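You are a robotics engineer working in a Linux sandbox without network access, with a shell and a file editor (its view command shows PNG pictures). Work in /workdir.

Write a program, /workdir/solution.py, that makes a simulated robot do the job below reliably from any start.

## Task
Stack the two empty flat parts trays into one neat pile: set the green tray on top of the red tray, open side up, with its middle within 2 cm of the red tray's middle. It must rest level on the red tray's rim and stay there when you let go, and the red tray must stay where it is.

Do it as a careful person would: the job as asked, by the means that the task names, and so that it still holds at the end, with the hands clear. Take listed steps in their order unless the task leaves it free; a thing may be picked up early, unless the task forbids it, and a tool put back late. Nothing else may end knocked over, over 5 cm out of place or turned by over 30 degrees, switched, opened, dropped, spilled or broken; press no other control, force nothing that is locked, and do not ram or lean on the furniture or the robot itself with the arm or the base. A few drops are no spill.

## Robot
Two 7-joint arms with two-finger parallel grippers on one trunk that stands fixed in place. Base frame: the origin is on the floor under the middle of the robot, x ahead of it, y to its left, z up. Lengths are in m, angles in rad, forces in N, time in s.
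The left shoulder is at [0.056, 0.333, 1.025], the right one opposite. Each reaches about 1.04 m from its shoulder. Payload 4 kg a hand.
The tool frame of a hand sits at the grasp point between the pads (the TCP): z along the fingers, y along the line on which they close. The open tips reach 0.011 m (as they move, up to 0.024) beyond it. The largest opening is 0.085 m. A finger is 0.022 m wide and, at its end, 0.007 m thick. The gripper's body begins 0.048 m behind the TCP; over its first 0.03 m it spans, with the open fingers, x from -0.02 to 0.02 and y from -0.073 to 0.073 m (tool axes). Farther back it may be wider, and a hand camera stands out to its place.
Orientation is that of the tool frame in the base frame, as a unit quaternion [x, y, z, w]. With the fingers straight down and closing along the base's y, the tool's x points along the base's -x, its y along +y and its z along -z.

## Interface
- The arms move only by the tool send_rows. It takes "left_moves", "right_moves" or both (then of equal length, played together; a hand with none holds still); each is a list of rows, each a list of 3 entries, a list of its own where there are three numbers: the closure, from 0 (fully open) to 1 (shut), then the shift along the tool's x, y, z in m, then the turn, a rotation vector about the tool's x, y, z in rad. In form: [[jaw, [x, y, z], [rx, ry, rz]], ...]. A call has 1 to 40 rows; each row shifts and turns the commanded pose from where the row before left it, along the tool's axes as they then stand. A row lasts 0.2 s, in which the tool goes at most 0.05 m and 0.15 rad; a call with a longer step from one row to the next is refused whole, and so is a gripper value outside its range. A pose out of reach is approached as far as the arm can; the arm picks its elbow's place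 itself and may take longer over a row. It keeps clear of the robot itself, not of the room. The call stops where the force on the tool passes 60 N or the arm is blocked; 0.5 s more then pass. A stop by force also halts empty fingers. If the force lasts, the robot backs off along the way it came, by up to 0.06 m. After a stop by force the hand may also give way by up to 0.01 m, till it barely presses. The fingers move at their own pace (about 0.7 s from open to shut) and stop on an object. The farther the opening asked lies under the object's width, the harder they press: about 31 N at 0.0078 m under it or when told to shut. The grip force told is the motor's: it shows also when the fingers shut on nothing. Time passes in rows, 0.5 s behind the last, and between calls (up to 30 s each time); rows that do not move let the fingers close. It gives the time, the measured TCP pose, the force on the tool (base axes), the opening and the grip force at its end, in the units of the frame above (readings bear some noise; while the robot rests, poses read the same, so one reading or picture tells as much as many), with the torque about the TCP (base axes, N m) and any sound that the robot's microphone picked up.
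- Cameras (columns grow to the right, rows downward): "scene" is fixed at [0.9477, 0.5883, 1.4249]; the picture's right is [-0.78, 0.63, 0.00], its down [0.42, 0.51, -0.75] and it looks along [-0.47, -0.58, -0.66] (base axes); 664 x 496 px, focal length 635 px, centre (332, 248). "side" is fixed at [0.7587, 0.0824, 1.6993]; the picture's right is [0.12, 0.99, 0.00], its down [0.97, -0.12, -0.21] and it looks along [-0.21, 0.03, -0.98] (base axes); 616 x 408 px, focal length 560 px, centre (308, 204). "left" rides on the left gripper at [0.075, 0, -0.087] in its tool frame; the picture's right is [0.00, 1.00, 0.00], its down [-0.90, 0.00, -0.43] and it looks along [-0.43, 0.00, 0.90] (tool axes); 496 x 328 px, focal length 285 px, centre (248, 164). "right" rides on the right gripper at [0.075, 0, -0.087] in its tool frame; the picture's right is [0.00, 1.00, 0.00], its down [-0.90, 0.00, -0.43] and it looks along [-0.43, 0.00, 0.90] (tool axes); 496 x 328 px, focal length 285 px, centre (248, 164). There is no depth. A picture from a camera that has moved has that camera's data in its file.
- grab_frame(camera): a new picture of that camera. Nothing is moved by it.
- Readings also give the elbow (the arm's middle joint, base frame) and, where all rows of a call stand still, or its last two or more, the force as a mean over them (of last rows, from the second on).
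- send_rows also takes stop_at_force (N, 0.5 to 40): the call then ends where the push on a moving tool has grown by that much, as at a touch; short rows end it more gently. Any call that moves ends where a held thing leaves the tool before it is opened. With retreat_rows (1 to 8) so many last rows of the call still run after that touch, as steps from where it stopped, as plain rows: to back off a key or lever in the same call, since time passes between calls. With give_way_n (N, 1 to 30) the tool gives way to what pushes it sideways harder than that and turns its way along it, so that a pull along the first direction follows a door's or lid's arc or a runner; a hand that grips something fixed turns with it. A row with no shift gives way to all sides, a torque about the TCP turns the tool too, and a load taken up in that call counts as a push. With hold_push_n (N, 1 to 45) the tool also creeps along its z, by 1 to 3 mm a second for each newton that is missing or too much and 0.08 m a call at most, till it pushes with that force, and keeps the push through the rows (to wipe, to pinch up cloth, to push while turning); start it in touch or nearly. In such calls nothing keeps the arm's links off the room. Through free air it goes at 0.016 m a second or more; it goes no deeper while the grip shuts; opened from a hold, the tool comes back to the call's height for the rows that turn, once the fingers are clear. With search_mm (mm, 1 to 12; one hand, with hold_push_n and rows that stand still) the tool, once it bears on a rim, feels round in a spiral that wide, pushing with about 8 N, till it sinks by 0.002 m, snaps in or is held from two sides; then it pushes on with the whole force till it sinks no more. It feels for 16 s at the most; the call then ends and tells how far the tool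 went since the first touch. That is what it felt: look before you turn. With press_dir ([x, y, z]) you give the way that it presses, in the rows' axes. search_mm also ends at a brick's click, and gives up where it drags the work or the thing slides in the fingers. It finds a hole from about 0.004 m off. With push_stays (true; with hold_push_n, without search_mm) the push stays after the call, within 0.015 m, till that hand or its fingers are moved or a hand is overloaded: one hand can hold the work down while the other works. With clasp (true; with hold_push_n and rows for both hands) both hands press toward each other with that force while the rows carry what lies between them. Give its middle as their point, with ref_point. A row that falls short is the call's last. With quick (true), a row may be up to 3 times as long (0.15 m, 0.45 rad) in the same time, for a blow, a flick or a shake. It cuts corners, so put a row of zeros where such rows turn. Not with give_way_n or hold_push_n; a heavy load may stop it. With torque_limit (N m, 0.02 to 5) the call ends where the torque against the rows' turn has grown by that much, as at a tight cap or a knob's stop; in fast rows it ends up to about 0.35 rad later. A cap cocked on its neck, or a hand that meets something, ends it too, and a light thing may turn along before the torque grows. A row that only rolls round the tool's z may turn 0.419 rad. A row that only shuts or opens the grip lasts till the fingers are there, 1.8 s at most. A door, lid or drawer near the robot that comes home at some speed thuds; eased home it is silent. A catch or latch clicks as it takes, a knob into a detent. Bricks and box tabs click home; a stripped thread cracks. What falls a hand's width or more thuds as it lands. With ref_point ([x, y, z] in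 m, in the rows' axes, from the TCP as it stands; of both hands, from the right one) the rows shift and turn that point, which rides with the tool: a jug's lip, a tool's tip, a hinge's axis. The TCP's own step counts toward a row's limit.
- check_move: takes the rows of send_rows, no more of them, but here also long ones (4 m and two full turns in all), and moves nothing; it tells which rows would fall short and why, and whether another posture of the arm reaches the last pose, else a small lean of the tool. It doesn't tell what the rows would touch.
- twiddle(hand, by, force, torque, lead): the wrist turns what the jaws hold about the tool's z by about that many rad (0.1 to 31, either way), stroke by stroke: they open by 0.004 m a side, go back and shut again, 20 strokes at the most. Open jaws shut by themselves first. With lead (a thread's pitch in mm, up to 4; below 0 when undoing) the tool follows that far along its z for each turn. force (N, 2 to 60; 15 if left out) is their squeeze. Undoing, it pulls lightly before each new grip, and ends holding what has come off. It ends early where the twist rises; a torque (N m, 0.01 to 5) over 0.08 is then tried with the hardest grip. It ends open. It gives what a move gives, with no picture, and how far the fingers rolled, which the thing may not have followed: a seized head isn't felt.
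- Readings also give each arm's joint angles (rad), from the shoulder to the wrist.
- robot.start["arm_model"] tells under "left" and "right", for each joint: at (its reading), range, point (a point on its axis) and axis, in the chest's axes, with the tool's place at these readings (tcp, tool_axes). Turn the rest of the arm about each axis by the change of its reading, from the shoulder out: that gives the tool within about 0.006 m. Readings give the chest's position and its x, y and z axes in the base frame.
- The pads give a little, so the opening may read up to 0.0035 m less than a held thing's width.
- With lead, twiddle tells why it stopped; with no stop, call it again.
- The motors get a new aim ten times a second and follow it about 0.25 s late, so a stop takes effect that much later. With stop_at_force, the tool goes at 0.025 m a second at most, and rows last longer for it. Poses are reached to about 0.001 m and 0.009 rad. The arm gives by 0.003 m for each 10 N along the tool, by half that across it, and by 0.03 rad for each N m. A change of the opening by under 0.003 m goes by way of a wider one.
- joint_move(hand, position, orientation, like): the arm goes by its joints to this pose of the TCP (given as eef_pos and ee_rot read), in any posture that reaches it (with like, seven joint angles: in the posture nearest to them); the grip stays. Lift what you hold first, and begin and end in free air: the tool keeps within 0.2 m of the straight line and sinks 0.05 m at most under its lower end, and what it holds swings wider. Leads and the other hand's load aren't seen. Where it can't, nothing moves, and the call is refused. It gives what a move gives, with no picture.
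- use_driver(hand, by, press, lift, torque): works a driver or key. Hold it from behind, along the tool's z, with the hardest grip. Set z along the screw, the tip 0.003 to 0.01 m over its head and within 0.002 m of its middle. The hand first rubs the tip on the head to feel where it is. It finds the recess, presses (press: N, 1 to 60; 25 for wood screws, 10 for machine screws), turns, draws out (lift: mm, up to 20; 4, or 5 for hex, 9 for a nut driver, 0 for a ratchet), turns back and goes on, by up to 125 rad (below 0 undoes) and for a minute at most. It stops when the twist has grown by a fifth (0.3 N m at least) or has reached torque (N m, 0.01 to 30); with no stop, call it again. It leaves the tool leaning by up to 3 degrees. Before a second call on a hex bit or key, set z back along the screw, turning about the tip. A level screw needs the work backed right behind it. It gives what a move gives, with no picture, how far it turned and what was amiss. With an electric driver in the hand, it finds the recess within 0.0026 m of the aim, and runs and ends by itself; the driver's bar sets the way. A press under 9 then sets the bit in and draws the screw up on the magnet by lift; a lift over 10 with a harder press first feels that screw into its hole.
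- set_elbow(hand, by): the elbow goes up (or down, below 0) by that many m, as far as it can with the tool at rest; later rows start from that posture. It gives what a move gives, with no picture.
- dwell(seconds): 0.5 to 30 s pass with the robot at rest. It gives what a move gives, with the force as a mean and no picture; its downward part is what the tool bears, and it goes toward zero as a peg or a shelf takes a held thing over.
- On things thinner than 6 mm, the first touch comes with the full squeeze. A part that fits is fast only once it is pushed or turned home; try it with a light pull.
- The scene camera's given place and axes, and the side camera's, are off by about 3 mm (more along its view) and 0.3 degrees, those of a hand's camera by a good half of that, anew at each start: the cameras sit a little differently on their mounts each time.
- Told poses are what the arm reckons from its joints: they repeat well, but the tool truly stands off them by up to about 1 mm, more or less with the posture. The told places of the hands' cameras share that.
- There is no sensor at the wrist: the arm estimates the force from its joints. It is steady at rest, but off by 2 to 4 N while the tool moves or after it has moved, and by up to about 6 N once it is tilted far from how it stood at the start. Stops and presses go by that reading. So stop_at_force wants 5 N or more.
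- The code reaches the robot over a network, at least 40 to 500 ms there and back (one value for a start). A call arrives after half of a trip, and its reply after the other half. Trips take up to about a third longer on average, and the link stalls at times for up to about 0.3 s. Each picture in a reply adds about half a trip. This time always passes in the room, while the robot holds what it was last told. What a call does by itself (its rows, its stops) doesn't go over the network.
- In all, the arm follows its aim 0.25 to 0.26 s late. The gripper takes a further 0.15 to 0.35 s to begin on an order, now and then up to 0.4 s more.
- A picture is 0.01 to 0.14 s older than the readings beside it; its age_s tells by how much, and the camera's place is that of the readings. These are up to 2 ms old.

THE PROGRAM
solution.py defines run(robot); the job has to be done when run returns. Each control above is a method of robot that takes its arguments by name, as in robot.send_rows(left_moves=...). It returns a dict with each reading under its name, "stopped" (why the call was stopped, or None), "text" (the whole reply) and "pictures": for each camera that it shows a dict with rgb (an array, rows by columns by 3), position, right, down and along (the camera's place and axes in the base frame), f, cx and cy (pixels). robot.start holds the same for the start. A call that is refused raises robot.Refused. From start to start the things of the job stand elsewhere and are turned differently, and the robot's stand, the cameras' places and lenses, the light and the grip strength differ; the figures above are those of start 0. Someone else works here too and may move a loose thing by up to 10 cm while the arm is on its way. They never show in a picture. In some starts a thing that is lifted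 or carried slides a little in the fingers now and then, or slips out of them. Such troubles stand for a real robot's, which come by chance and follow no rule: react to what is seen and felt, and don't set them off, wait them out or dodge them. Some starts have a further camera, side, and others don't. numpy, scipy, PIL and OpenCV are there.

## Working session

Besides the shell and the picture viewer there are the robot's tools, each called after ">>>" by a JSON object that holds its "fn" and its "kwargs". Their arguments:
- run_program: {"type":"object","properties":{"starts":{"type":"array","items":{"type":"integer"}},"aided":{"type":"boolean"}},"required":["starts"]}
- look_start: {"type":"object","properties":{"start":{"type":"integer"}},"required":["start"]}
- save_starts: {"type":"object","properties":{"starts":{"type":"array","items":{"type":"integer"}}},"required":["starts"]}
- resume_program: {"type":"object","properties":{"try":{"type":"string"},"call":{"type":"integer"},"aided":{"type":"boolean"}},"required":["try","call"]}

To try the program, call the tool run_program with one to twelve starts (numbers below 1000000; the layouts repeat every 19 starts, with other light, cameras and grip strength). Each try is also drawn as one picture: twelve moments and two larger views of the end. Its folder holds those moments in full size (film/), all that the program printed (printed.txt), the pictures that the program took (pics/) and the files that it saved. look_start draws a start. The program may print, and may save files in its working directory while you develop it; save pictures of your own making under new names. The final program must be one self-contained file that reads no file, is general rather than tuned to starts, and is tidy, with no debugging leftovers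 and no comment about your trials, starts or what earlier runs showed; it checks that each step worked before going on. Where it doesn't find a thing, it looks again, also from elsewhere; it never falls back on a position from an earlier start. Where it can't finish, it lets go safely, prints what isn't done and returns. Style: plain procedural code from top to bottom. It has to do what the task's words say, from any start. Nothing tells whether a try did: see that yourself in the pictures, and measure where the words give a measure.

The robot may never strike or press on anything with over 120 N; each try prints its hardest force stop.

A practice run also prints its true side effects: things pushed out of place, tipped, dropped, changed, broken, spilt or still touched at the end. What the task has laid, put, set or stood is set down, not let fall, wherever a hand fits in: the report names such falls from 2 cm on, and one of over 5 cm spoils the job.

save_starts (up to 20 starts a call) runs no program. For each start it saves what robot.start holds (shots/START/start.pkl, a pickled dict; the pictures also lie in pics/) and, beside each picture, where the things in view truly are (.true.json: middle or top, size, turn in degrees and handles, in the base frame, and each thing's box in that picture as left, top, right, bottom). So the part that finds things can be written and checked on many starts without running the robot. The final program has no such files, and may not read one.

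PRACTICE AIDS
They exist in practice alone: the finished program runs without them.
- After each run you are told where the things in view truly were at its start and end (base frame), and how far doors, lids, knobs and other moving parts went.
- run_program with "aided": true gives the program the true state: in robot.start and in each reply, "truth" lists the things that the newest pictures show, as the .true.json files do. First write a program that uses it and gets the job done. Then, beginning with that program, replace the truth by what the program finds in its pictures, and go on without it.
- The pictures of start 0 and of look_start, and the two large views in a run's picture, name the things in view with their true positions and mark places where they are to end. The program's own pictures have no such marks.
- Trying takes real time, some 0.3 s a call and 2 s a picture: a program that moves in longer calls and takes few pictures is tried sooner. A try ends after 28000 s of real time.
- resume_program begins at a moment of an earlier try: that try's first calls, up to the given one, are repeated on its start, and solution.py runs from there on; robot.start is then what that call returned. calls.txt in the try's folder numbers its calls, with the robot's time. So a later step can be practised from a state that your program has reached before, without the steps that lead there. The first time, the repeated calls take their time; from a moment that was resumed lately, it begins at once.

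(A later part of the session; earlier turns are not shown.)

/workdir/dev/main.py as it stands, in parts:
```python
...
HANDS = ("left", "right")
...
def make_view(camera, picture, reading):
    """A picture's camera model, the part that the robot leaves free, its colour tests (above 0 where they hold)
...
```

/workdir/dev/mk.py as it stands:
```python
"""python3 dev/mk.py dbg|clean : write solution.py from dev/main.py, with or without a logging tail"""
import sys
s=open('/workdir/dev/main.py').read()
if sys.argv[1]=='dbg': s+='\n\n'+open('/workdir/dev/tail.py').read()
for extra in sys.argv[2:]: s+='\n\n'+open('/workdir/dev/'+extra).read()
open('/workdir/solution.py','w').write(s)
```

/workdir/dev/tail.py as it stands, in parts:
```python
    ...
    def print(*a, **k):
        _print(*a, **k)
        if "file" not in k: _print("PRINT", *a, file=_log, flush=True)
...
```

View /workdir/runs/011_start212/film.png

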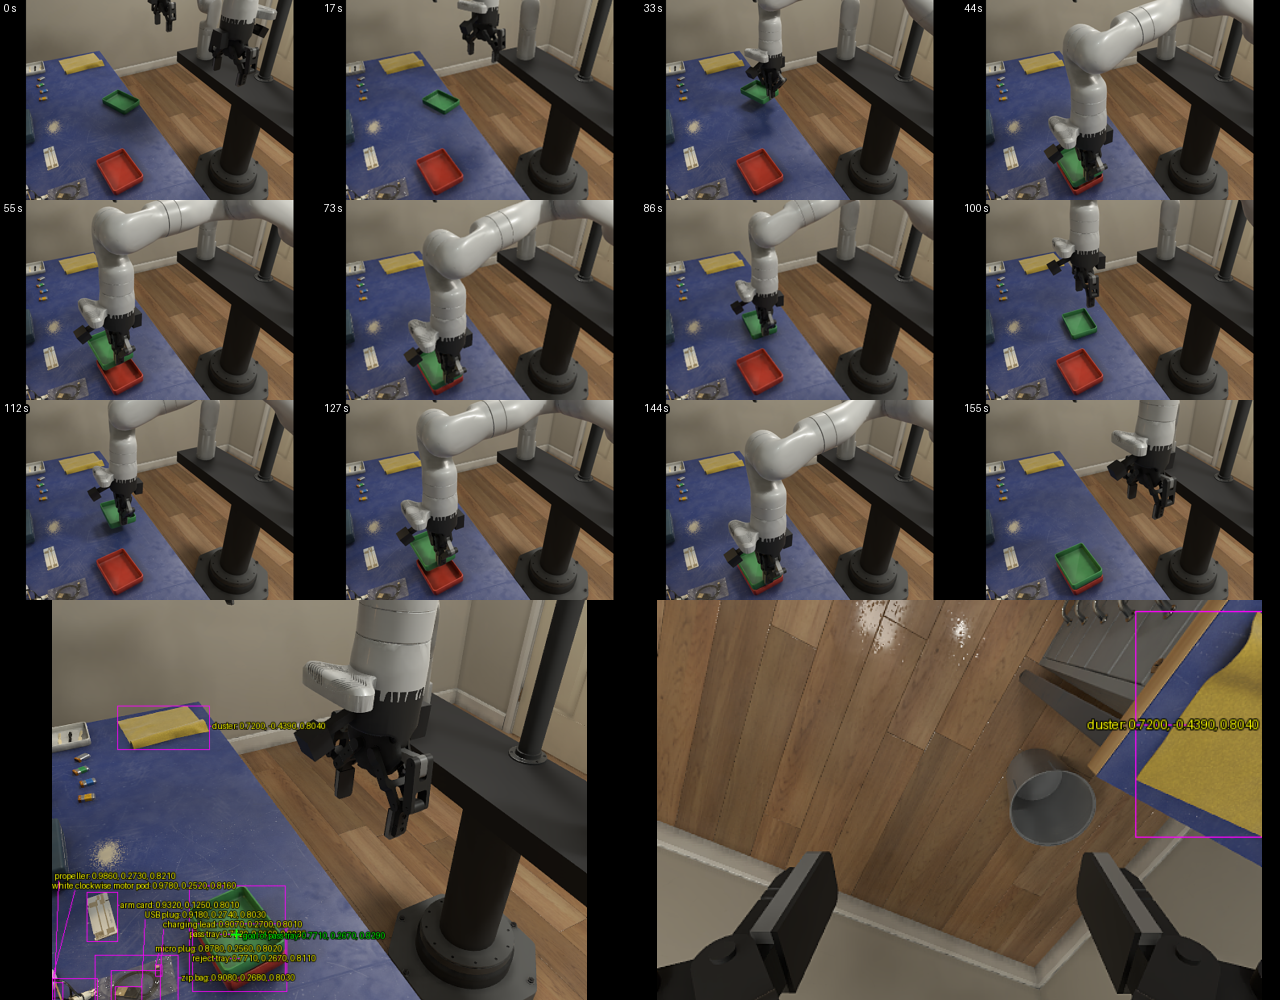

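```bash
cd /workdir && ls runs/011_start212 runs/011_start212/pics | head -120; cut -c1-170 runs/011_start212/calls.txt | head -150; sed -n 527p solution.py
```

```text
runs/011_start212:
calls.txt
film
film.png
pics
printed.txt
solution.py

runs/011_start212/pics:
000_left.json
000_left.png
000_right.json
000_right.png
000_scene.json
000_scene.png
000_side.json
000_side.png
002_scene.json
002_scene.png
003_side.json
003_side.png
010_left.json
010_left.png
011_scene.json
011_scene.png
012_side.json
012_side.png
016_left.json
016_left.png
017_scene.json
017_scene.png
018_side.json
018_side.png
024_left.json
024_left.png
025_scene.json
025_scene.png
026_side.json
026_side.png
031_left.json
031_left.png
032_scene.json
032_scene.png
033_side.json
033_side.png
036_left.json
036_left.png
037_scene.json
037_scene.png
038_side.json
038_side.png
043_left.json
043_left.png
044_scene.json
044_scene.png
045_side.json
045_side.png
049_left.json
049_left.png
050_scene.json
050_scene.png
051_side.json
051_side.png
054_left.json
054_left.png
055_scene.json
055_scene.png
056_side.json
056_side.png
060_left.json
060_left.png
061_scene.json
061_scene.png
062_side.json
062_side.png
065_left.json
065_left.png
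066_scene.json
066_scene.png
067_side.json
067_side.png
072_left.json
072_left.png
073_scene.json
073_scene.png
074_side.json
074_side.png
086_left.json
086_left.png
087_scene.json
087_scene.png
088_side.json
088_side.png
093_left.json
093_left.png
094_scene.json
094_scene.png
095_side.json
095_side.png
099_left.json
099_left.png
100_scene.json
100_scene.png
101_side.json
101_side.png
107_left.json
107_left.png
108_scene.json
108_scene.png
109_side.json
109_side.png
113_left.json
113_left.png
114_scene.json
114_scene.png
115_side.json
115_side.png
118_left.json
118_left.png
119_scene.json
1 1.1 s dwell
2 1.3 s grab_frame
3 1.6 s grab_frame
4 6.8 s send_rows
5 17.2 s joint_move
6 18.9 s send_rows
7 20.1 s dwell
8 20.3 s grab_frame
9 20.6 s grab_frame
10 20.9 s grab_frame
11 21.7 s check_move
12 23.5 s send_rows
13 24.7 s dwell
14 24.9 s grab_frame
15 25.2 s grab_frame
16 25.5 s grab_frame
17 28.1 s send_rows
18 29.8 s send_rows
19 31.5 s send_rows
20 32.7 s dwell
21 32.9 s grab_frame
22 33.2 s grab_frame
23 33.5 s grab_frame
24 34.9 s send_rows
25 38.6 s send_rows
26 39.8 s dwell
27 40.0 s grab_frame
28 40.2 s grab_frame
29 40.6 s grab_frame
30 42.6 s send_rows
31 43.9 s dwell
32 44.0 s grab_frame
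33 44.3 s grab_frame
34 44.6 s grab_frame
35 46.1 s send_rows
36 48.4 s send_rows
37 49.5 s dwell
38 49.7 s grab_frame
39 50.0 s grab_frame
40 50.4 s grab_frame
41 52.0 s send_rows
42 53.3 s send_rows
43 54.4 s dwell
44 54.6 s grab_frame
45 54.9 s grab_frame
46 55.2 s grab_frame
47 57.3 s send_rows
48 58.5 s dwell
49 58.7 s grab_frame
50 59.0 s grab_frame
51 59.3 s grab_frame
52 61.0 s send_rows
53 62.2 s send_rows
54 63.4 s dwell
55 63.6 s grab_frame
56 63.9 s grab_frame
57 64.2 s grab_frame
58 66.0 s send_rows
59 67.2 s dwell
60 67.4 s grab_frame
61 67.7 s grab_frame
62 68.0 s grab_frame
63 69.2 s send_rows
64 71.8 s send_rows
65 73.0 s dwell
66 73.2 s grab_frame
67 73.5 s grab_frame
68 73.8 s grab_frame
69 76.5 s send_rows
70 79.5 s send_rows
71 85.9 s send_rows
72 87.4 s send_rows
73 88.9 s send_rows
74 90.7 s send_rows
75 92.3 s send_rows
76 93.5 s dwell
77 93.7 s grab_frame
78 94.0 s grab_frame
79 94.3 s grab_frame
80 96.9 s joint_move
81 98.4 s send_rows
82 99.6 s dwell
83 99.8 s grab_frame
84 100.1 s grab_frame
85 100.4 s grab_frame
86 101.1 s check_move
87 102.9 s send_rows
88 104.1 s dwell
89 104.2 s grab_frame
90 104.5 s grab_frame
91 104.9 s grab_frame
92 107.5 s send_rows
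93 109.0 s send_rows
94 110.7 s send_rows
95 111.9 s dwell
96 112.1 s grab_frame
97 112.4 s grab_frame
98 112.7 s grab_frame
99 114.0 s send_rows
100 116.5 s send_rows
101 117.7 s dwell
102 117.8 s grab_frame
103 118.1 s grab_frame
104 118.4 s grab_frame
105 120.3 s send_rows
106 121.5 s dwell
107 121.7 s grab_frame
108 122.0 s grab_frame
109 122.3 s grab_frame
110 123.8 s send_rows
111 124.8 s send_rows
112 126.0 s dwell
113 126.2 s grab_frame
114 126.5 s grab_frame
115 126.8 s grab_frame
116 128.7 s send_rows
117 129.9 s dwell
118 130.1 s grab_frame
119 130.3 s grab_frame
120 130.7 s grab_frame
121 132.1 s send_rows
122 133.2 s send_rows
123 134.4 s dwell
124 134.6 s grab_frame
125 134.9 s grab_frame
126 135.2 s grab_frame
127 137.0 s send_rows
128 138.2 s dwell
129 138.4 s grab_frame
130 138.7 s grab_frame
131 139.0 s grab_frame
132 140.3 s send_rows
133 142.6 s send_rows
134 143.8 s dwell
135 143.9 s grab_frame
136 144.2 s grab_frame
137 144.5 s grab_frame
138 147.9 s send_rows
139 149.4 s send_rows
140 151.2 s send_rows
141 152.4 s dwell
142 152.6 s grab_frame
143 152.9 s grab_frame
144 153.2 s grab_frame
145 155.4 s send_rows
    return [[jaw, (np.linalg.inv(a) @ b)[:3, 3].tolist(), turn_between(a, b).tolist()] for a, b in zip(poses, poses[1:])]
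```

```bash
cd /workdir && python3 - <<'E'
from PIL import Image, ImageDraw
import glob,os
d='runs/011_start212/pics/'
fs=sorted(glob.glob(d+'*_left.png'))[3:]
fs=fs[:16]
W,H=496,328
im=Image.new('RGB',(W*4,H*4))
for i,f in enumerate(fs):
    a=Image.open(f).convert('RGB'); ImageDraw.Draw(a).text((4,4),os.path.basename(f),fill='yellow'); im.paste(a,(W*(i%4),H*(i//4)))
im.save('pics/m.png')
E
cat dev/tail.py; cat dev/lg.sh; cat dev/show.py
```

```text
# ---- development logging
import pickle as _pk, time as _t, inspect as _ins
_log = open("log.txt", "w")
_rec = []
def _fmt(p):
    return "[%.4f %.4f %.4f yaw %.1f tilt %.1f]" % (*p[:3, 3], np.degrees(yaw_of(p)), np.degrees(tilt_of(p)))
def _say(*a):
    print(*a, file=_log, flush=True)
_locate, _plan, _travel, _look, _mv, _sj = locate, plan, travel, look, make_view, set_jaws
_pics = []
def make_view(camera, picture, reading):
    _pics.append((camera, picture))
    return _mv(camera, picture, reading)
def look(job, hands):
    _pics.clear()
    v = _look(job, hands)
    _rec.append(dict(pics=list(_pics), now={k: x for k, x in job["now"].items() if k != "pictures"}))
    return v
def locate(job, views):
    t = _t.process_time()
    _rec[-1].setdefault("before", dict(job["trays"])); _rec[-1].setdefault("bench", job["bench"])
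    s = _locate(job, views)
    _rec[-1]["after"] = dict(job["trays"])
    st = _ins.stack()
    _say("%.1f LOOK%d %s/%s G" % (job["now"]["clock"], len(_rec) - 1, st[2].function, st[1].function), _fmt(job["trays"]["green"]), s["green"], "R", _fmt(job["trays"]["red"]), s["red"], "cpu %.1f" % (_t.process_time() - t))
    return s
def plan(job):
    r = _plan(job)
    k = job["choice"][1]
    _say("PLAN", r[0], "wall", k // 24, "dir", k // 12 % 2, "lean", k % 12 * 5, "final", r[3], "skew", job["skew"], _fmt(r[2]))
    return r
def travel(job, hand, goal, jaw, *a, **k):
    r = _travel(job, hand, goal, jaw, *a, **k)
    n = job["now"]; t = tool_pose(n, hand)
    st = [f.function for f in _ins.stack()[1:4]]
    _say("%.1f  %s %s err" % (n["clock"], "/".join(st[::-1]), hand[0]), ((t[:3, 3] - goal[:3, 3]) * 1e3).round(1), "%.3f" % np.linalg.norm(turn_between(t, goal)), "w", n[hand + "_width"], n[hand + "_finger_force"], "F", n[hand + "_wrist_force"], "q6 %.2f" % n[hand + "_joint angles"][5], r or "", n.get("sound", ""))
    return r
def set_jaws(job, hand, jaw):
    _sj(job, hand, jaw)
    n = job["now"]
    _say("%.1f  jaws" % n["clock"], jaw, n[hand + "_width"], n[hand + "_finger_force"], n[hand + "_wrist_force"], n["stopped"])
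_run, _print = run, print
def run(robot):
    global print
    def print(*a, **k):
        _print(*a, **k)
        if "file" not in k: _print("PRINT", *a, file=_log, flush=True)
    try:
        _run(robot)
    finally:
        _pk.dump(_rec, open("rec.pkl", "wb"))
#!/bin/bash
sed -E 's/stopped in row ([0-9]+) \((left|right) hand\)/STOP \1/; s/ cpu .*//' /workdir/runs/$1/log.txt | grep -E "${2:-LOOK|PLAN|PRINT|STOP}" | cut -c1-150
import sys,pickle; sys.path.insert(0,'dev')
from main import *
def draw(rec,k,poses=None,size=420):
    r=rec[k]; poses=poses or r['after']; tiles=[]
    for cam,pic in r['pics']:
        v=make_view(cam,pic,r['now'])
        for which in (['green','red'] if np.linalg.norm(poses['green'][:3,3]-poses['red'][:3,3])>0.12 else ['green']):
            c=project(v,poses[which][:3,3]); h=int(0.11*v['f']/np.linalg.norm(v['pose'][:3,3]-poses[which][:3,3]))
            if not(-20<c[0]<pic['rgb'].shape[1]+20 and -20<c[1]<pic['rgb'].shape[0]+20): continue
            s=size/(2*h); M=np.array([[s,0,size/2-s*c[0]],[0,s,size/2-s*c[1]]])
            im=pic['rgb'].astype(np.float32)*(0.6+0.4*v['free'][...,None])
            im=cv2.warpAffine(im.astype(np.uint8),M,(size,size),flags=cv2.INTER_CUBIC)
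            for col,cc in(('green',(255,255,0)),('red',(0,255,255))):
                pts,_=outline(poses[col],v['pose'][:3,3])
                for p in project(v,apply(poses[col],pts)): cv2.circle(im,tuple((M@[*p,1]).round().astype(int)),1,(255,255,255),-1)
                pts,px,n,cnt=find_edges(v,col,poses,0.004)
                for p in px: cv2.circle(im,tuple((M@[*p,1]).round().astype(int)),1,cc,-1)
            cv2.putText(im,f'{k} {cam}',(5,15),0,0.5,(255,255,255));tiles.append(im)
    return tiles
if __name__=='__main__':
    rec=pickle.load(open(f'runs/{sys.argv[1]}/rec.pkl','rb'))
    tiles=[t for k in sys.argv[2].split(',') for t in draw(rec,int(k))]
    tiles+=[tiles[0]*0]*(-len(tiles)%4)
    cv2.imwrite('pics/show.png',np.vstack([np.hstack(tiles[k:k+4]) for k in range(0,len(tiles),4)])[...,::-1])
```

View /workdir/pics/m.png

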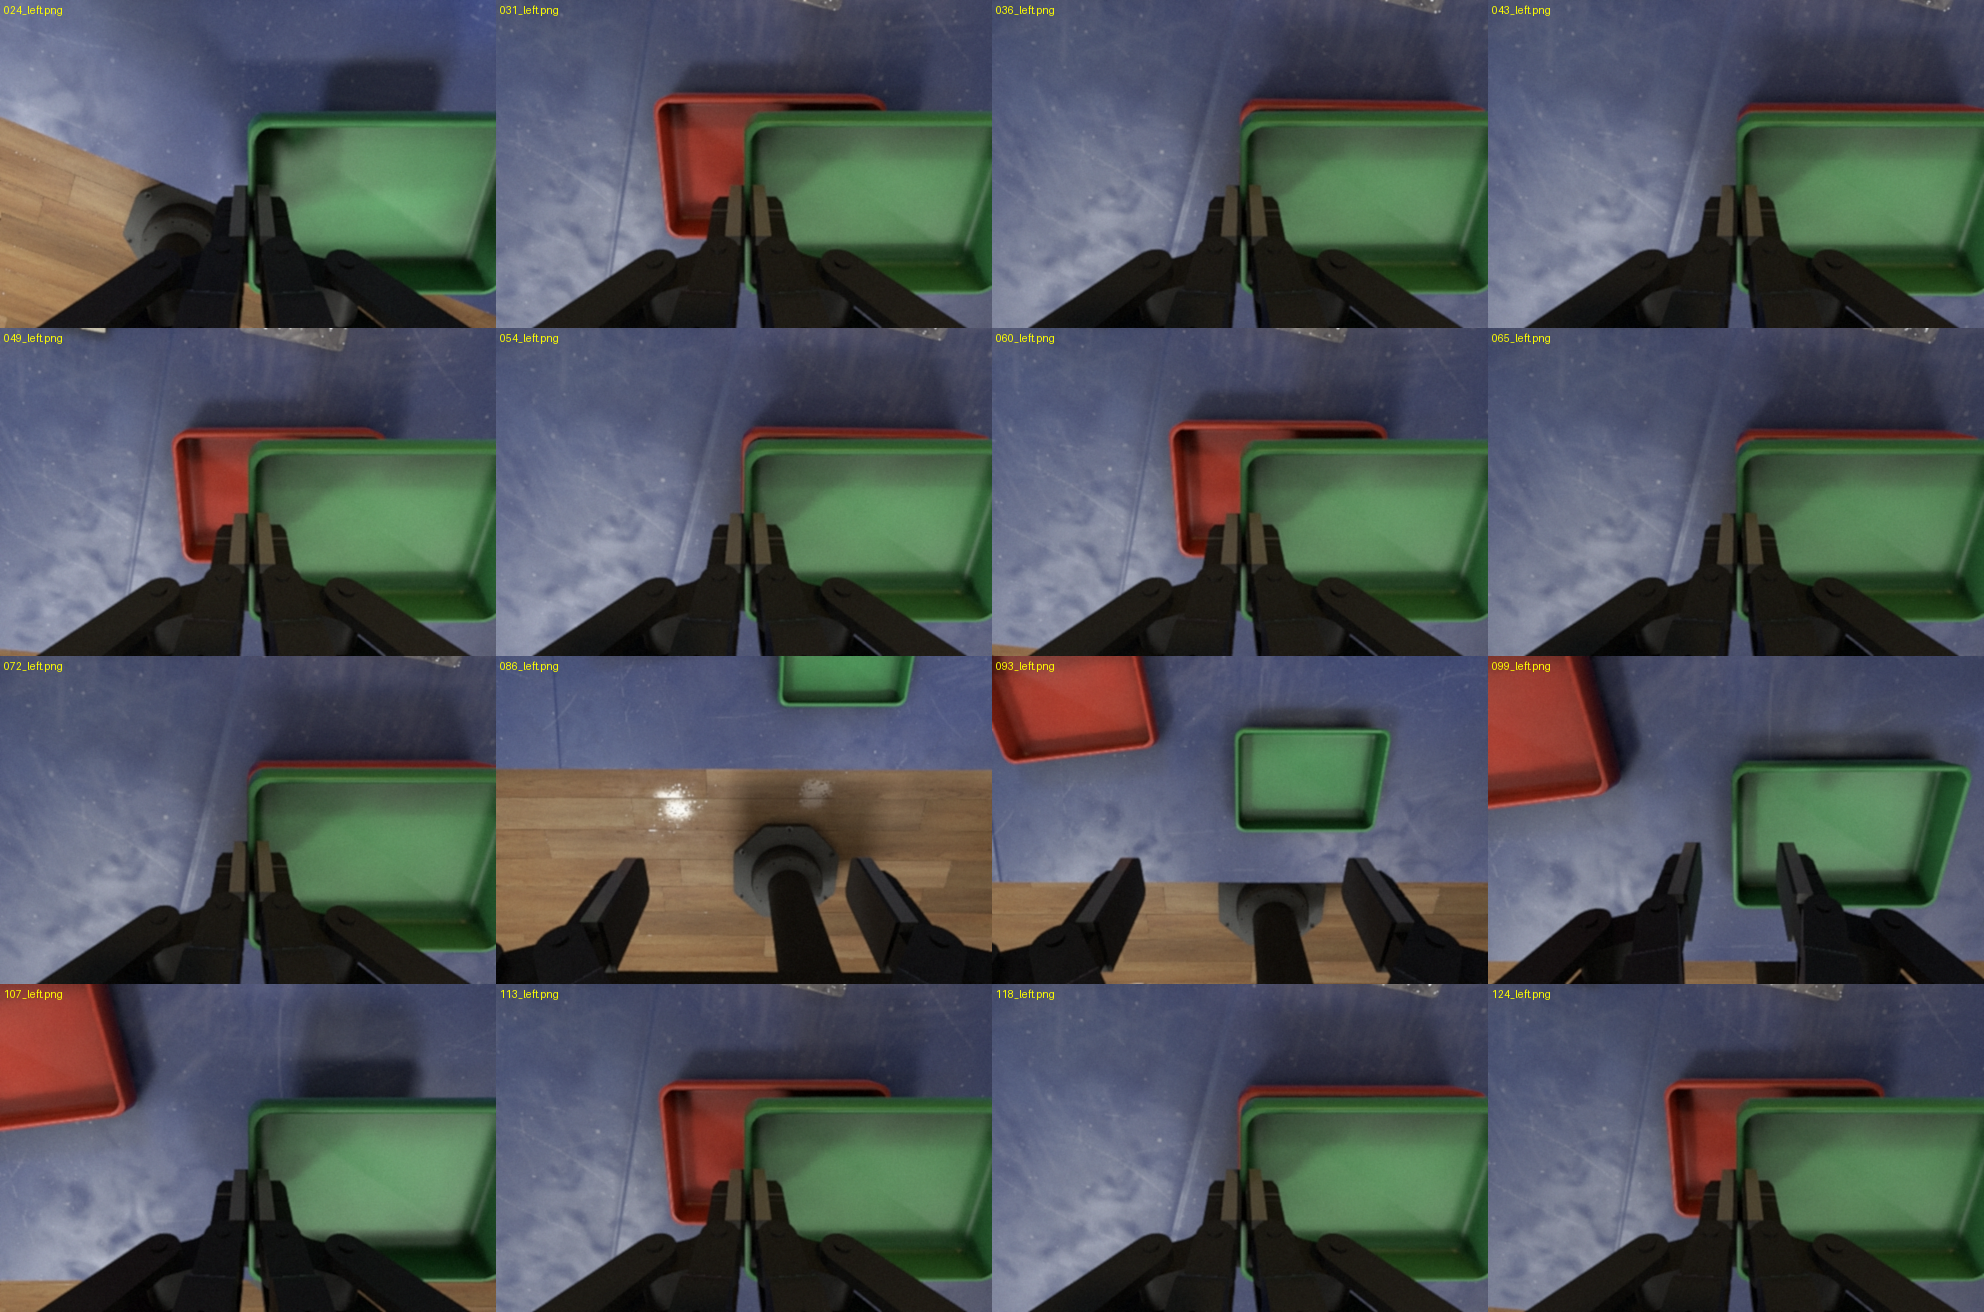

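```bash
cd /workdir && cp solution.py dev/v011.py && python3 dev/mk.py dbg
```

```text
(no output)
```

>>> {"fn": "run_program", "kwargs": {"starts": [212,209]}}

```text
start 212: the program ran to its end; ended at 60 s after 48 calls; force stops 0; side effects: none; picture: runs/012_start212/film.png
truly, at the start (base frame, m): pass tray middle [0.66, -0.033, 0.811], turned -65.0 degrees; reject tray middle [0.771, 0.267, 0.811], turned 97.0 degrees
truly, at the end (base frame, m): pass tray middle [0.772, 0.266, 0.833], turned -83.0 degrees; reject tray middle [0.771, 0.267, 0.811], turned 97.0 degrees; micro plug middle [0.878, 0.256, 0.802], turned -93.0 degrees; arm card middle [0.897, 0.384, 0.804], turned 177.0 degrees; zip bag middle [0.908, 0.268, 0.803], its own corners [[0.862, 0.3, 0.804], [0.858, 0.242, 0.805], [0.952, 0.236, 0.802], [0.956, 0.294, 0.805]], 100% lying open; charging lead middle [0.907, 0.27, 0.801]; USB plug middle [0.918, 0.274, 0.803], turned -124.0 degrees; duster middle [0.72, -0.439, 0.804], its own corners [[0.626, -0.364, 0.801], [0.636, -0.534, 0.801], [0.816, -0.52, 0.801], [0.803, -0.357, 0.801]], 95% lying open; guide cover middle [0.96, 0.39, 0.803], turned to -0.0 degrees (shut 0.0, open 178.0); white clockwise motor pod middle [0.978, 0.252, 0.816], turned -63.0 degrees; propeller middle [0.986, 0.273, 0.821], turned to 0.0 degrees (shut 0.0, open 360.0); arm card middle [0.932, 0.125, 0.801], turned -88.0 degrees
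truly, parts that move: throttle dial turns from 0 (shut) to 120 (open) degrees: 0 at the start, 0 to 0 on the way, 0 at the end; propeller turns from 0 (shut) to 360 (open) degrees: 0 at the start, 0 to 0 on the way, 0 at the end; charger mode slider slides from 0 (shut) to 32 (open) mm: 0 at the start, 0 to 0 on the way, 0 at the end; top drawer unit drawer slides from 0 (shut) to 355 (open) mm: 0 at the start, 0 to 0 on the way, 0 at the end; guide cover turns from 0 (shut) to 178 (open) degrees: -0 at the start, -0 to -0 on the way, -0 at the end
Done: the green tray rests level on the red tray's rim.

start 209: the program ran to its end; ended at 50 s after 48 calls; force stops 0; side effects: none; picture: runs/012_start209/film.png
truly, at the start (base frame, m): pass tray middle [0.731, -0.015, 0.811], turned -65.0 degrees; reject tray middle [0.722, 0.297, 0.811], turned 4.0 degrees; micro plug middle [0.878, 0.256, 0.802], turned -93.0 degrees; arm card middle [0.897, 0.384, 0.804], turned 177.0 degrees; zip bag middle [0.908, 0.268, 0.803], its own corners [[0.862, 0.3, 0.804], [0.858, 0.242, 0.805], [0.952, 0.236, 0.802], [0.956, 0.294, 0.805]], 100% lying open; charging lead middle [0.907, 0.27, 0.801]; duster middle [0.72, -0.439, 0.804], its own corners [[0.626, -0.364, 0.801], [0.636, -0.534, 0.801], [0.816, -0.52, 0.801], [0.803, -0.357, 0.801]], 95% lying open; USB plug middle [0.918, 0.274, 0.803], turned -124.0 degrees
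truly, at the end (base frame, m): pass tray middle [0.723, 0.296, 0.833], turned 4.0 degrees; reject tray middle [0.722, 0.297, 0.811], turned 4.0 degrees; micro plug middle [0.878, 0.256, 0.802], turned -93.0 degrees; zip bag middle [0.908, 0.268, 0.803], its own corners [[0.862, 0.3, 0.804], [0.858, 0.242, 0.805], [0.952, 0.236, 0.802], [0.956, 0.294, 0.805]], 100% lying open; charging lead middle [0.907, 0.27, 0.801]; USB plug middle [0.918, 0.274, 0.803], turned -124.0 degrees; arm card middle [0.897, 0.384, 0.804], turned 177.0 degrees; duster middle [0.72, -0.439, 0.804], its own corners [[0.626, -0.364, 0.801], [0.636, -0.534, 0.801], [0.816, -0.52, 0.801], [0.803, -0.357, 0.801]], 95% lying open; arm card middle [0.932, 0.125, 0.801], turned -88.0 degrees; white clockwise motor pod middle [0.978, 0.252, 0.816], turned -63.0 degrees; propeller middle [0.986, 0.273, 0.821], turned to 0.0 degrees (shut 0.0, open 360.0); guide cover middle [0.96, 0.39, 0.803], turned to -0.0 degrees (shut 0.0, open 178.0); build guide middle [0.96, 0.39, 0.802], turned -86.0 degrees; black anticlockwise motor pod middle [0.989, 0.316, 0.821], turned 87.0 degrees; parts list middle [0.965, 0.389, 0.8], its own corners [[0.887, 0.437, 0.8], [0.894, 0.33, 0.8], [1.044, 0.34, 0.8], [1.036, 0.448, 0.8]], 100% lying open; propeller middle [1.001, 0.334, 0.806], turned to 1.3 degrees (shut 0.0, open 360.0)
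truly, parts that move: throttle dial turns from 0 (shut) to 120 (open) degrees: 0 at the start, 0 to 0 on the way, 0 at the end; propeller turns from 0 (shut) to 360 (open) degrees: 0 at the start, 0 to 0 on the way, 0 at the end; top drawer unit drawer slides from 0 (shut) to 355 (open) mm: 0 at the start, 0 to 0 on the way, 0 at the end; guide cover turns from 0 (shut) to 178 (open) degrees: -0 at the start, -0 to -0 on the way, -0 at the end; propeller turns from 0 (shut) to 360 (open) degrees: 0 at the start, 0 to 0 on the way, 0 at the end; propeller turns from 0 (shut) to 360 (open) degrees: 1.3 at the start, 1.3 to 1.3 on the way, 1.3 at the end
Done: the green tray rests level on the red tray's rim.
```

```bash
cd /workdir && cat runs/011_start212/pics/036_left.json; echo; dev/lg.sh 012_start212 .; dev/lg.sh 012_start209; cat dev/t7.py | head -50
```

```text
{"position": [0.8288, 0.3316, 0.9586], "right": [0.1322, -0.9912, -0.0047], "down": [-0.9293, -0.1256, 0.3472], "along": [-0.3447, -0.0414, -0.9378], "f": 284.6, "cx": 248.0, "cy": 164.0, "age_s": 0.022}
1.1 LOOK0 work/survey G [0.6566 -0.0334 0.8082 yaw 115.2 tilt 0.0] [204. 204.] R [0.7667 0.2645 0.8059 yaw 96.7 tilt 0.0] [204. 204.]
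PLAN left wall 0 dir 1 lean 5 final True skew 0.0 [0.7667 0.2645 0.8279 yaw 96.7 tilt 0.0]
6.1  approach/get_ready/swing_aside r err [-0.7 -0.6  0.6] 0.006 w 0.0851 0.1 F [2.1, 0.4, 1.2] q6 1.37  
18.2  work/approach/go l err [ 0.4 -0.9 -0.4] 0.003 w 0.0851 0.0 F [-2.4, 1.0, 0.7] q6 1.42  
19.4 LOOK1 approach/see_green G [0.6640 -0.0329 0.8139 yaw 114.9 tilt 0.0] [204. 204.] R [0.7723 0.2620 0.8086 yaw 96.9 tilt 0.0] [204. 204.]
19.4 LOOK1 approach/see_green G [0.6641 -0.0327 0.8143 yaw 114.9 tilt 0.0] [204. 204.] R [0.7729 0.2643 0.8116 yaw 96.9 tilt 0.0] [204. 204.]
PLAN left wall 0 dir 1 lean 5 final True skew 0.0 [0.7729 0.2643 0.8336 yaw 96.9 tilt 0.0]
22.8  work/pick_up/go l err [ 0.   0.6 -0.5] 0.003 w 0.0341 0.0 F [-1.7, -0.2, 0.2] q6 1.25  
24.0 LOOK2 pick_up/see_green G [0.6622 -0.0345 0.8123 yaw 114.8 tilt 0.0] [136. 137.] R [0.7718 0.2641 0.8105 yaw 96.9 tilt 0.0] [204. 204.]
27.4  run/work/pick_up l err [ 0.9 -0.3 -0.8] 0.007 w 0.0341 0.0 F [-2.6, 0.6, -0.4] q6 1.16  
28.9  jaws 1.0 0.0029 25.0 [-3.2, 1.7, -0.2] None
30.6  pick_up/move_tray/go l err [0.3 0.1 0.6] 0.000 w 0.0029 24.7 F [-4.1, 1.0, -2.6] q6 1.25  
31.8 LOOK3 work/see_held G [0.6631 -0.0359 0.8576 yaw 114.1 tilt 0.0] [75. 75.] R [0.7719 0.2631 0.8106 yaw 96.8 tilt 0.0] [204. 204.]
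33.9  put_on_red/move_tray/go l err [-0.4 -0.   0.6] 0.000 w 0.0029 25.1 F [-1.3, 0.3, 0.5] q6 1.24  
37.6  put_on_red/move_tray/go l err [-0.4 -0.2 -0.1] 0.004 w 0.0029 24.6 F [-2.6, 0.4, -1.1] q6 1.35  
38.8 LOOK4 put_on_red/see_held G [0.7756 0.2178 0.8497 yaw 97.0 tilt 0.0] [105. 106.] R [0.7737 0.2652 0.8104 yaw 96.9 tilt 0.0] [107. 107.]
41.6  put_on_red/move_tray/go l err [-0.5  0.3 -0.6] 0.004 w 0.0029 24.9 F [-0.8, 0.1, -0.4] q6 1.31  
42.8 LOOK5 put_on_red/see_held G [0.7727 0.2651 0.8335 yaw 97.2 tilt 0.0] [111. 111.] R [0.7737 0.2652 0.8104 yaw 96.9 tilt 0.0] [42. 53.]
45.0  put_on_red/move_tray/go l err [ 0.6 -0.1  1. ] 0.004 w 0.0029 25.3 F [-2.2, -0.3, -0.6] q6 1.33  
47.3  work/put_on_red/lower_to_touch l err [-0.3  0.   2.4] 0.003 w 0.0029 25.3 F [-2.5, 1.6, 4.7] q6 1.30  
48.5 LOOK6 put_on_red/see_held G [0.7731 0.2652 0.8251 yaw 96.9 tilt 0.0] [110. 110.] R [0.7737 0.2652 0.8104 yaw 96.9 tilt 0.0] [ 9. 17.]
53.0  jaws 0.6 0.0341 0.1 [-1.1, 1.3, 0.4] None
54.5  run/work/release l err [-0.5  0.2 -3.5] 0.002 w 0.0341 0.1 F [-1.0, 0.3, -0.1] q6 1.37  
56.3  run/work/release l err [0.2 0.3 0.3] 0.002 w 0.0851 0.0 F [-2.3, 0.7, 1.7] q6 1.58  
57.5 LOOK7 work/see_green G [0.7751 0.2638 0.8335 yaw 97.0 tilt 0.0] [253. 255.] R [0.7739 0.2632 0.8109 yaw 97.0 tilt 0.0] [21. 21.]
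60.3  run/run/withdraw l err [-0.2  0.2  1. ] 0.004 w 0.0851 0.1 F [-0.3, 1.0, -0.1] q6 1.32  
PRINT Done: the green tray rests level on the red tray's rim.
1.1 LOOK0 work/survey G [0.7307 -0.0105 0.8057 yaw 115.0 tilt 0.0] [204. 204.] R [0.7231 0.3018 0.8067 yaw 3.6 tilt 0.0] [204. 204.]
PLAN left wall 1 dir 0 lean 15 final True skew 0.0 [0.7231 0.3018 0.8287 yaw -176.4 tilt 0.0]
18.3 LOOK1 approach/see_green G [0.7305 -0.0133 0.8069 yaw 114.9 tilt 0.0] [247. 247.] R [0.7225 0.2987 0.8076 yaw 3.5 tilt 0.0] [170. 170.]
18.3 LOOK1 approach/see_green G [0.7305 -0.0133 0.8069 yaw 114.9 tilt 0.0] [247. 247.] R [0.7225 0.2986 0.8077 yaw 3.5 tilt 0.0] [170. 170.]
PLAN left wall 1 dir 0 lean 15 final True skew 0.0 [0.7225 0.2986 0.8297 yaw -176.5 tilt 0.0]
21.9 LOOK2 pick_up/see_green G [0.7307 -0.0131 0.8069 yaw 114.9 tilt 0.0] [175. 176.] R [0.7230 0.2986 0.8072 yaw 3.6 tilt 0.0] [168. 168.]
28.6 LOOK3 work/see_held G [0.7316 -0.0122 0.8468 yaw 114.8 tilt 0.0] [140. 141.] R [0.7227 0.2989 0.8063 yaw 3.7 tilt 0.0] [166. 166.]
35.8 LOOK4 put_on_red/see_held G [0.7132 0.3441 0.8423 yaw -176.6 tilt 0.0] [86. 87.] R [0.7201 0.2978 0.8049 yaw 3.5 tilt 0.0] [114. 114.]
38.7 LOOK5 put_on_red/see_held G [0.7199 0.2979 0.8308 yaw -176.8 tilt 0.0] [104. 104.] R [0.7199 0.3010 0.8051 yaw 3.6 tilt 0.0] [30. 30.]
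41.8  work/put_on_red/lower_to_touch l err [ 0.7  0.  10.7] 0.009 w 0.0029 32.8 F [-1.2, 1.3, 0.7] q6 0.80 STOP 6: the force on the tool changed by as
42.9 LOOK6 put_on_red/see_held G [0.7204 0.2975 0.8289 yaw -176.0 tilt 0.0] [91. 91.] R [0.7199 0.2997 0.8050 yaw 3.7 tilt 0.0] [30. 30.]
48.8 LOOK7 work/see_green G [0.7205 0.2970 0.8302 yaw -175.9 tilt 0.0] [222. 222.] R [0.7199 0.3006 0.8051 yaw 3.8 tilt 0.0] [30. 30.]
PRINT Done: the green tray rests level on the red tray's rim.
import sys,pickle,glob; sys.path.insert(0,'dev')
import main as M
from main import *
from multiprocessing import Pool
np.set_printoptions(precision=1,suppress=True,linewidth=200)
D=[]
for f in sorted(glob.glob('runs/0*/rec.pkl')):
    if '004_start19' in f: continue
    rec=pickle.load(open(f,'rb'));n=0
    for k,r in enumerate(rec):
        if 'before' in r and min(r['now']['left_width'],r['now']['right_width'])<0.01 and n<3:
            n+=1;D.append((f[5:17],k,r))
def ev(sp):
    T=[];E=[];Z=[]
    rng=np.random.default_rng(0)
    for name,k,r in D:
        views=[make_view(c,p,r['now']) for c,p in r['pics'] if c!='side']
        P,s=fit(views,r['before'],{'green':sp,'red':ON_BENCH});T.append(np.degrees(tilt_of(P['green'])))
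        Z.append((np.linalg.inv(r['before']['green'])@P['green'])[:3,3]*1e3)
        if k%2==0:
            tool=tool_pose(r['now'],r['pics'][0][0]);a=rng.uniform(0,6.28)
            slide=tool@frame(0.005*np.array([np.cos(a),0,np.sin(a)]),(0,rng.choice([-1,1])*0.14,0))@np.linalg.inv(tool)
            Q,s=fit(views,dict(r['before'],green=slide@r['before']['green']),{'green':sp,'red':ON_BENCH})
            E.append([np.degrees(np.linalg.norm(turn_between(Q['green'],P['green']))),1e3*np.linalg.norm((Q['green']-P['green'])[:3,3]),s['green'][0]/s['green'][1]*100])
    E=np.array(E)
    print(sp,'tilt p50/90/max',np.percentile(T,[50,90,100]),'n>3',np.sum(np.array(T)>3),'of',len(T),'shift sd',np.std(Z,0),'| slide left deg',np.percentile(E[:,0],[50,90,100]),'mm',np.percentile(E[:,1],[50,90,100]),'sup',np.percentile(E[:,2],[0,10]),flush=True)
if __name__=='__main__':
    with Pool(2) as p: p.map(ev,[FREE,[.005]*3+[.04]*3,[.003]*3+[.025]*3,[.002]*3+[.015]*3],1)
```

```bash
cd /workdir && python3 dev/show.py 012_start212 3,4,5,6
```

```text
(no output)
```

View /workdir/pics/show.png

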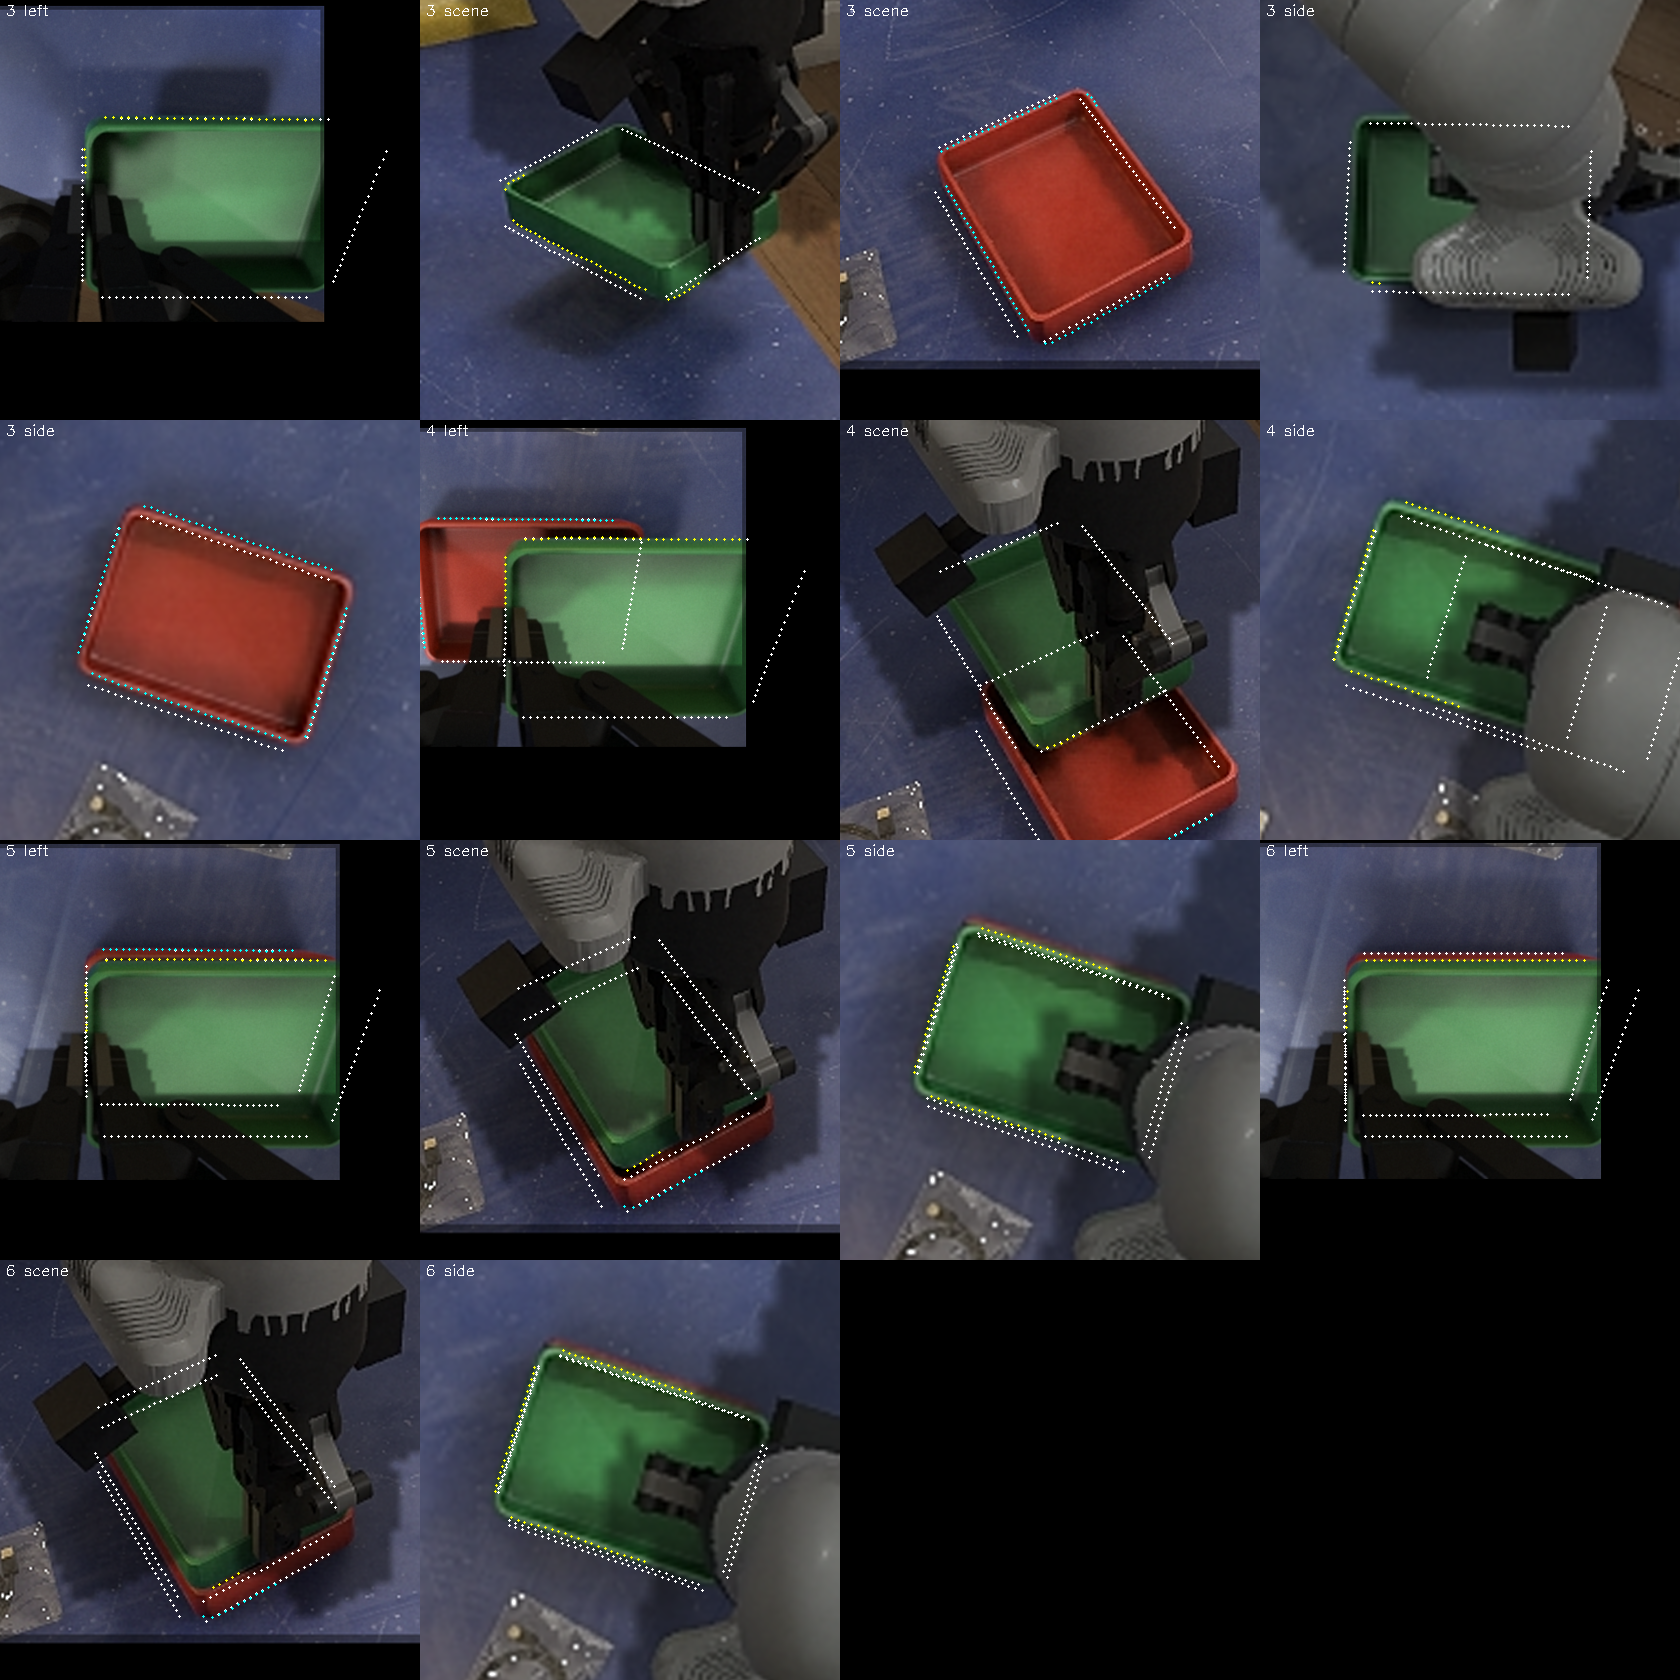

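```bash
cd /workdir && cat > dev/t8.py <<'E'
import sys,pickle,glob; sys.path.insert(0,'dev')
from main import *
G={'shut':[], 'ajar':[], 'open':[]}
for f in sorted(glob.glob('runs/0*/rec.pkl')):
    for r in pickle.load(open(f,'rb')):
        for c,p in r['pics']:
            if c in HANDS:
                w=r['now'][c+'_width']
                k='shut' if w<0.006 else 'ajar' if 0.03<w<0.04 else 'open' if w>0.08 else None
                if k: G[k].append((c,p,r['now']))
tiles=[]
for k,L in G.items():
    print(k,len(L),sorted({(round(p['f']),p['rgb'].shape) for c,p,n in L})[::5])
    ims=[]
    c0,p0,n0=L[0]
    for c,p,n in L:
        s=p0['f']/p['f']; M=np.array([[s,0,p0['cx']-s*p['cx']],[0,s,p0['cy']-s*p['cy']]])
        ims.append(cv2.warpAffine(p['rgb'],M,p0['rgb'].shape[1::-1]))
    a=np.array(ims).astype(np.float32)
    chroma=np.percentile(a.max(-1)-a.min(-1),60,axis=0)
    m=np.median(a,0).astype(np.uint8)
    v=make_view(c0,p0,n0)
    for im in (m, np.dstack([np.clip(chroma*5,0,255).astype(np.uint8)]*3)):
        im=cv2.resize(im,None,fx=1.6,fy=1.6)
        fr=cv2.resize((v['free']>0.9).astype(np.uint8),None,fx=1.6,fy=1.6,interpolation=0)
        cs,_=cv2.findContours(fr,cv2.RETR_LIST,cv2.CHAIN_APPROX_NONE); cv2.drawContours(im,cs,-1,(255,0,255),1)
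        tiles.append(im)
cv2.imwrite('pics/m.png',np.vstack([np.hstack(tiles[i:i+2]) for i in (0,2,4)])[...,::-1])
E
python3 dev/t8.py
```

```text
shut 151 [(285, (328, 496, 3))]
ajar 60 [(285, (328, 496, 3))]
open 155 [(285, (328, 496, 3))]
```

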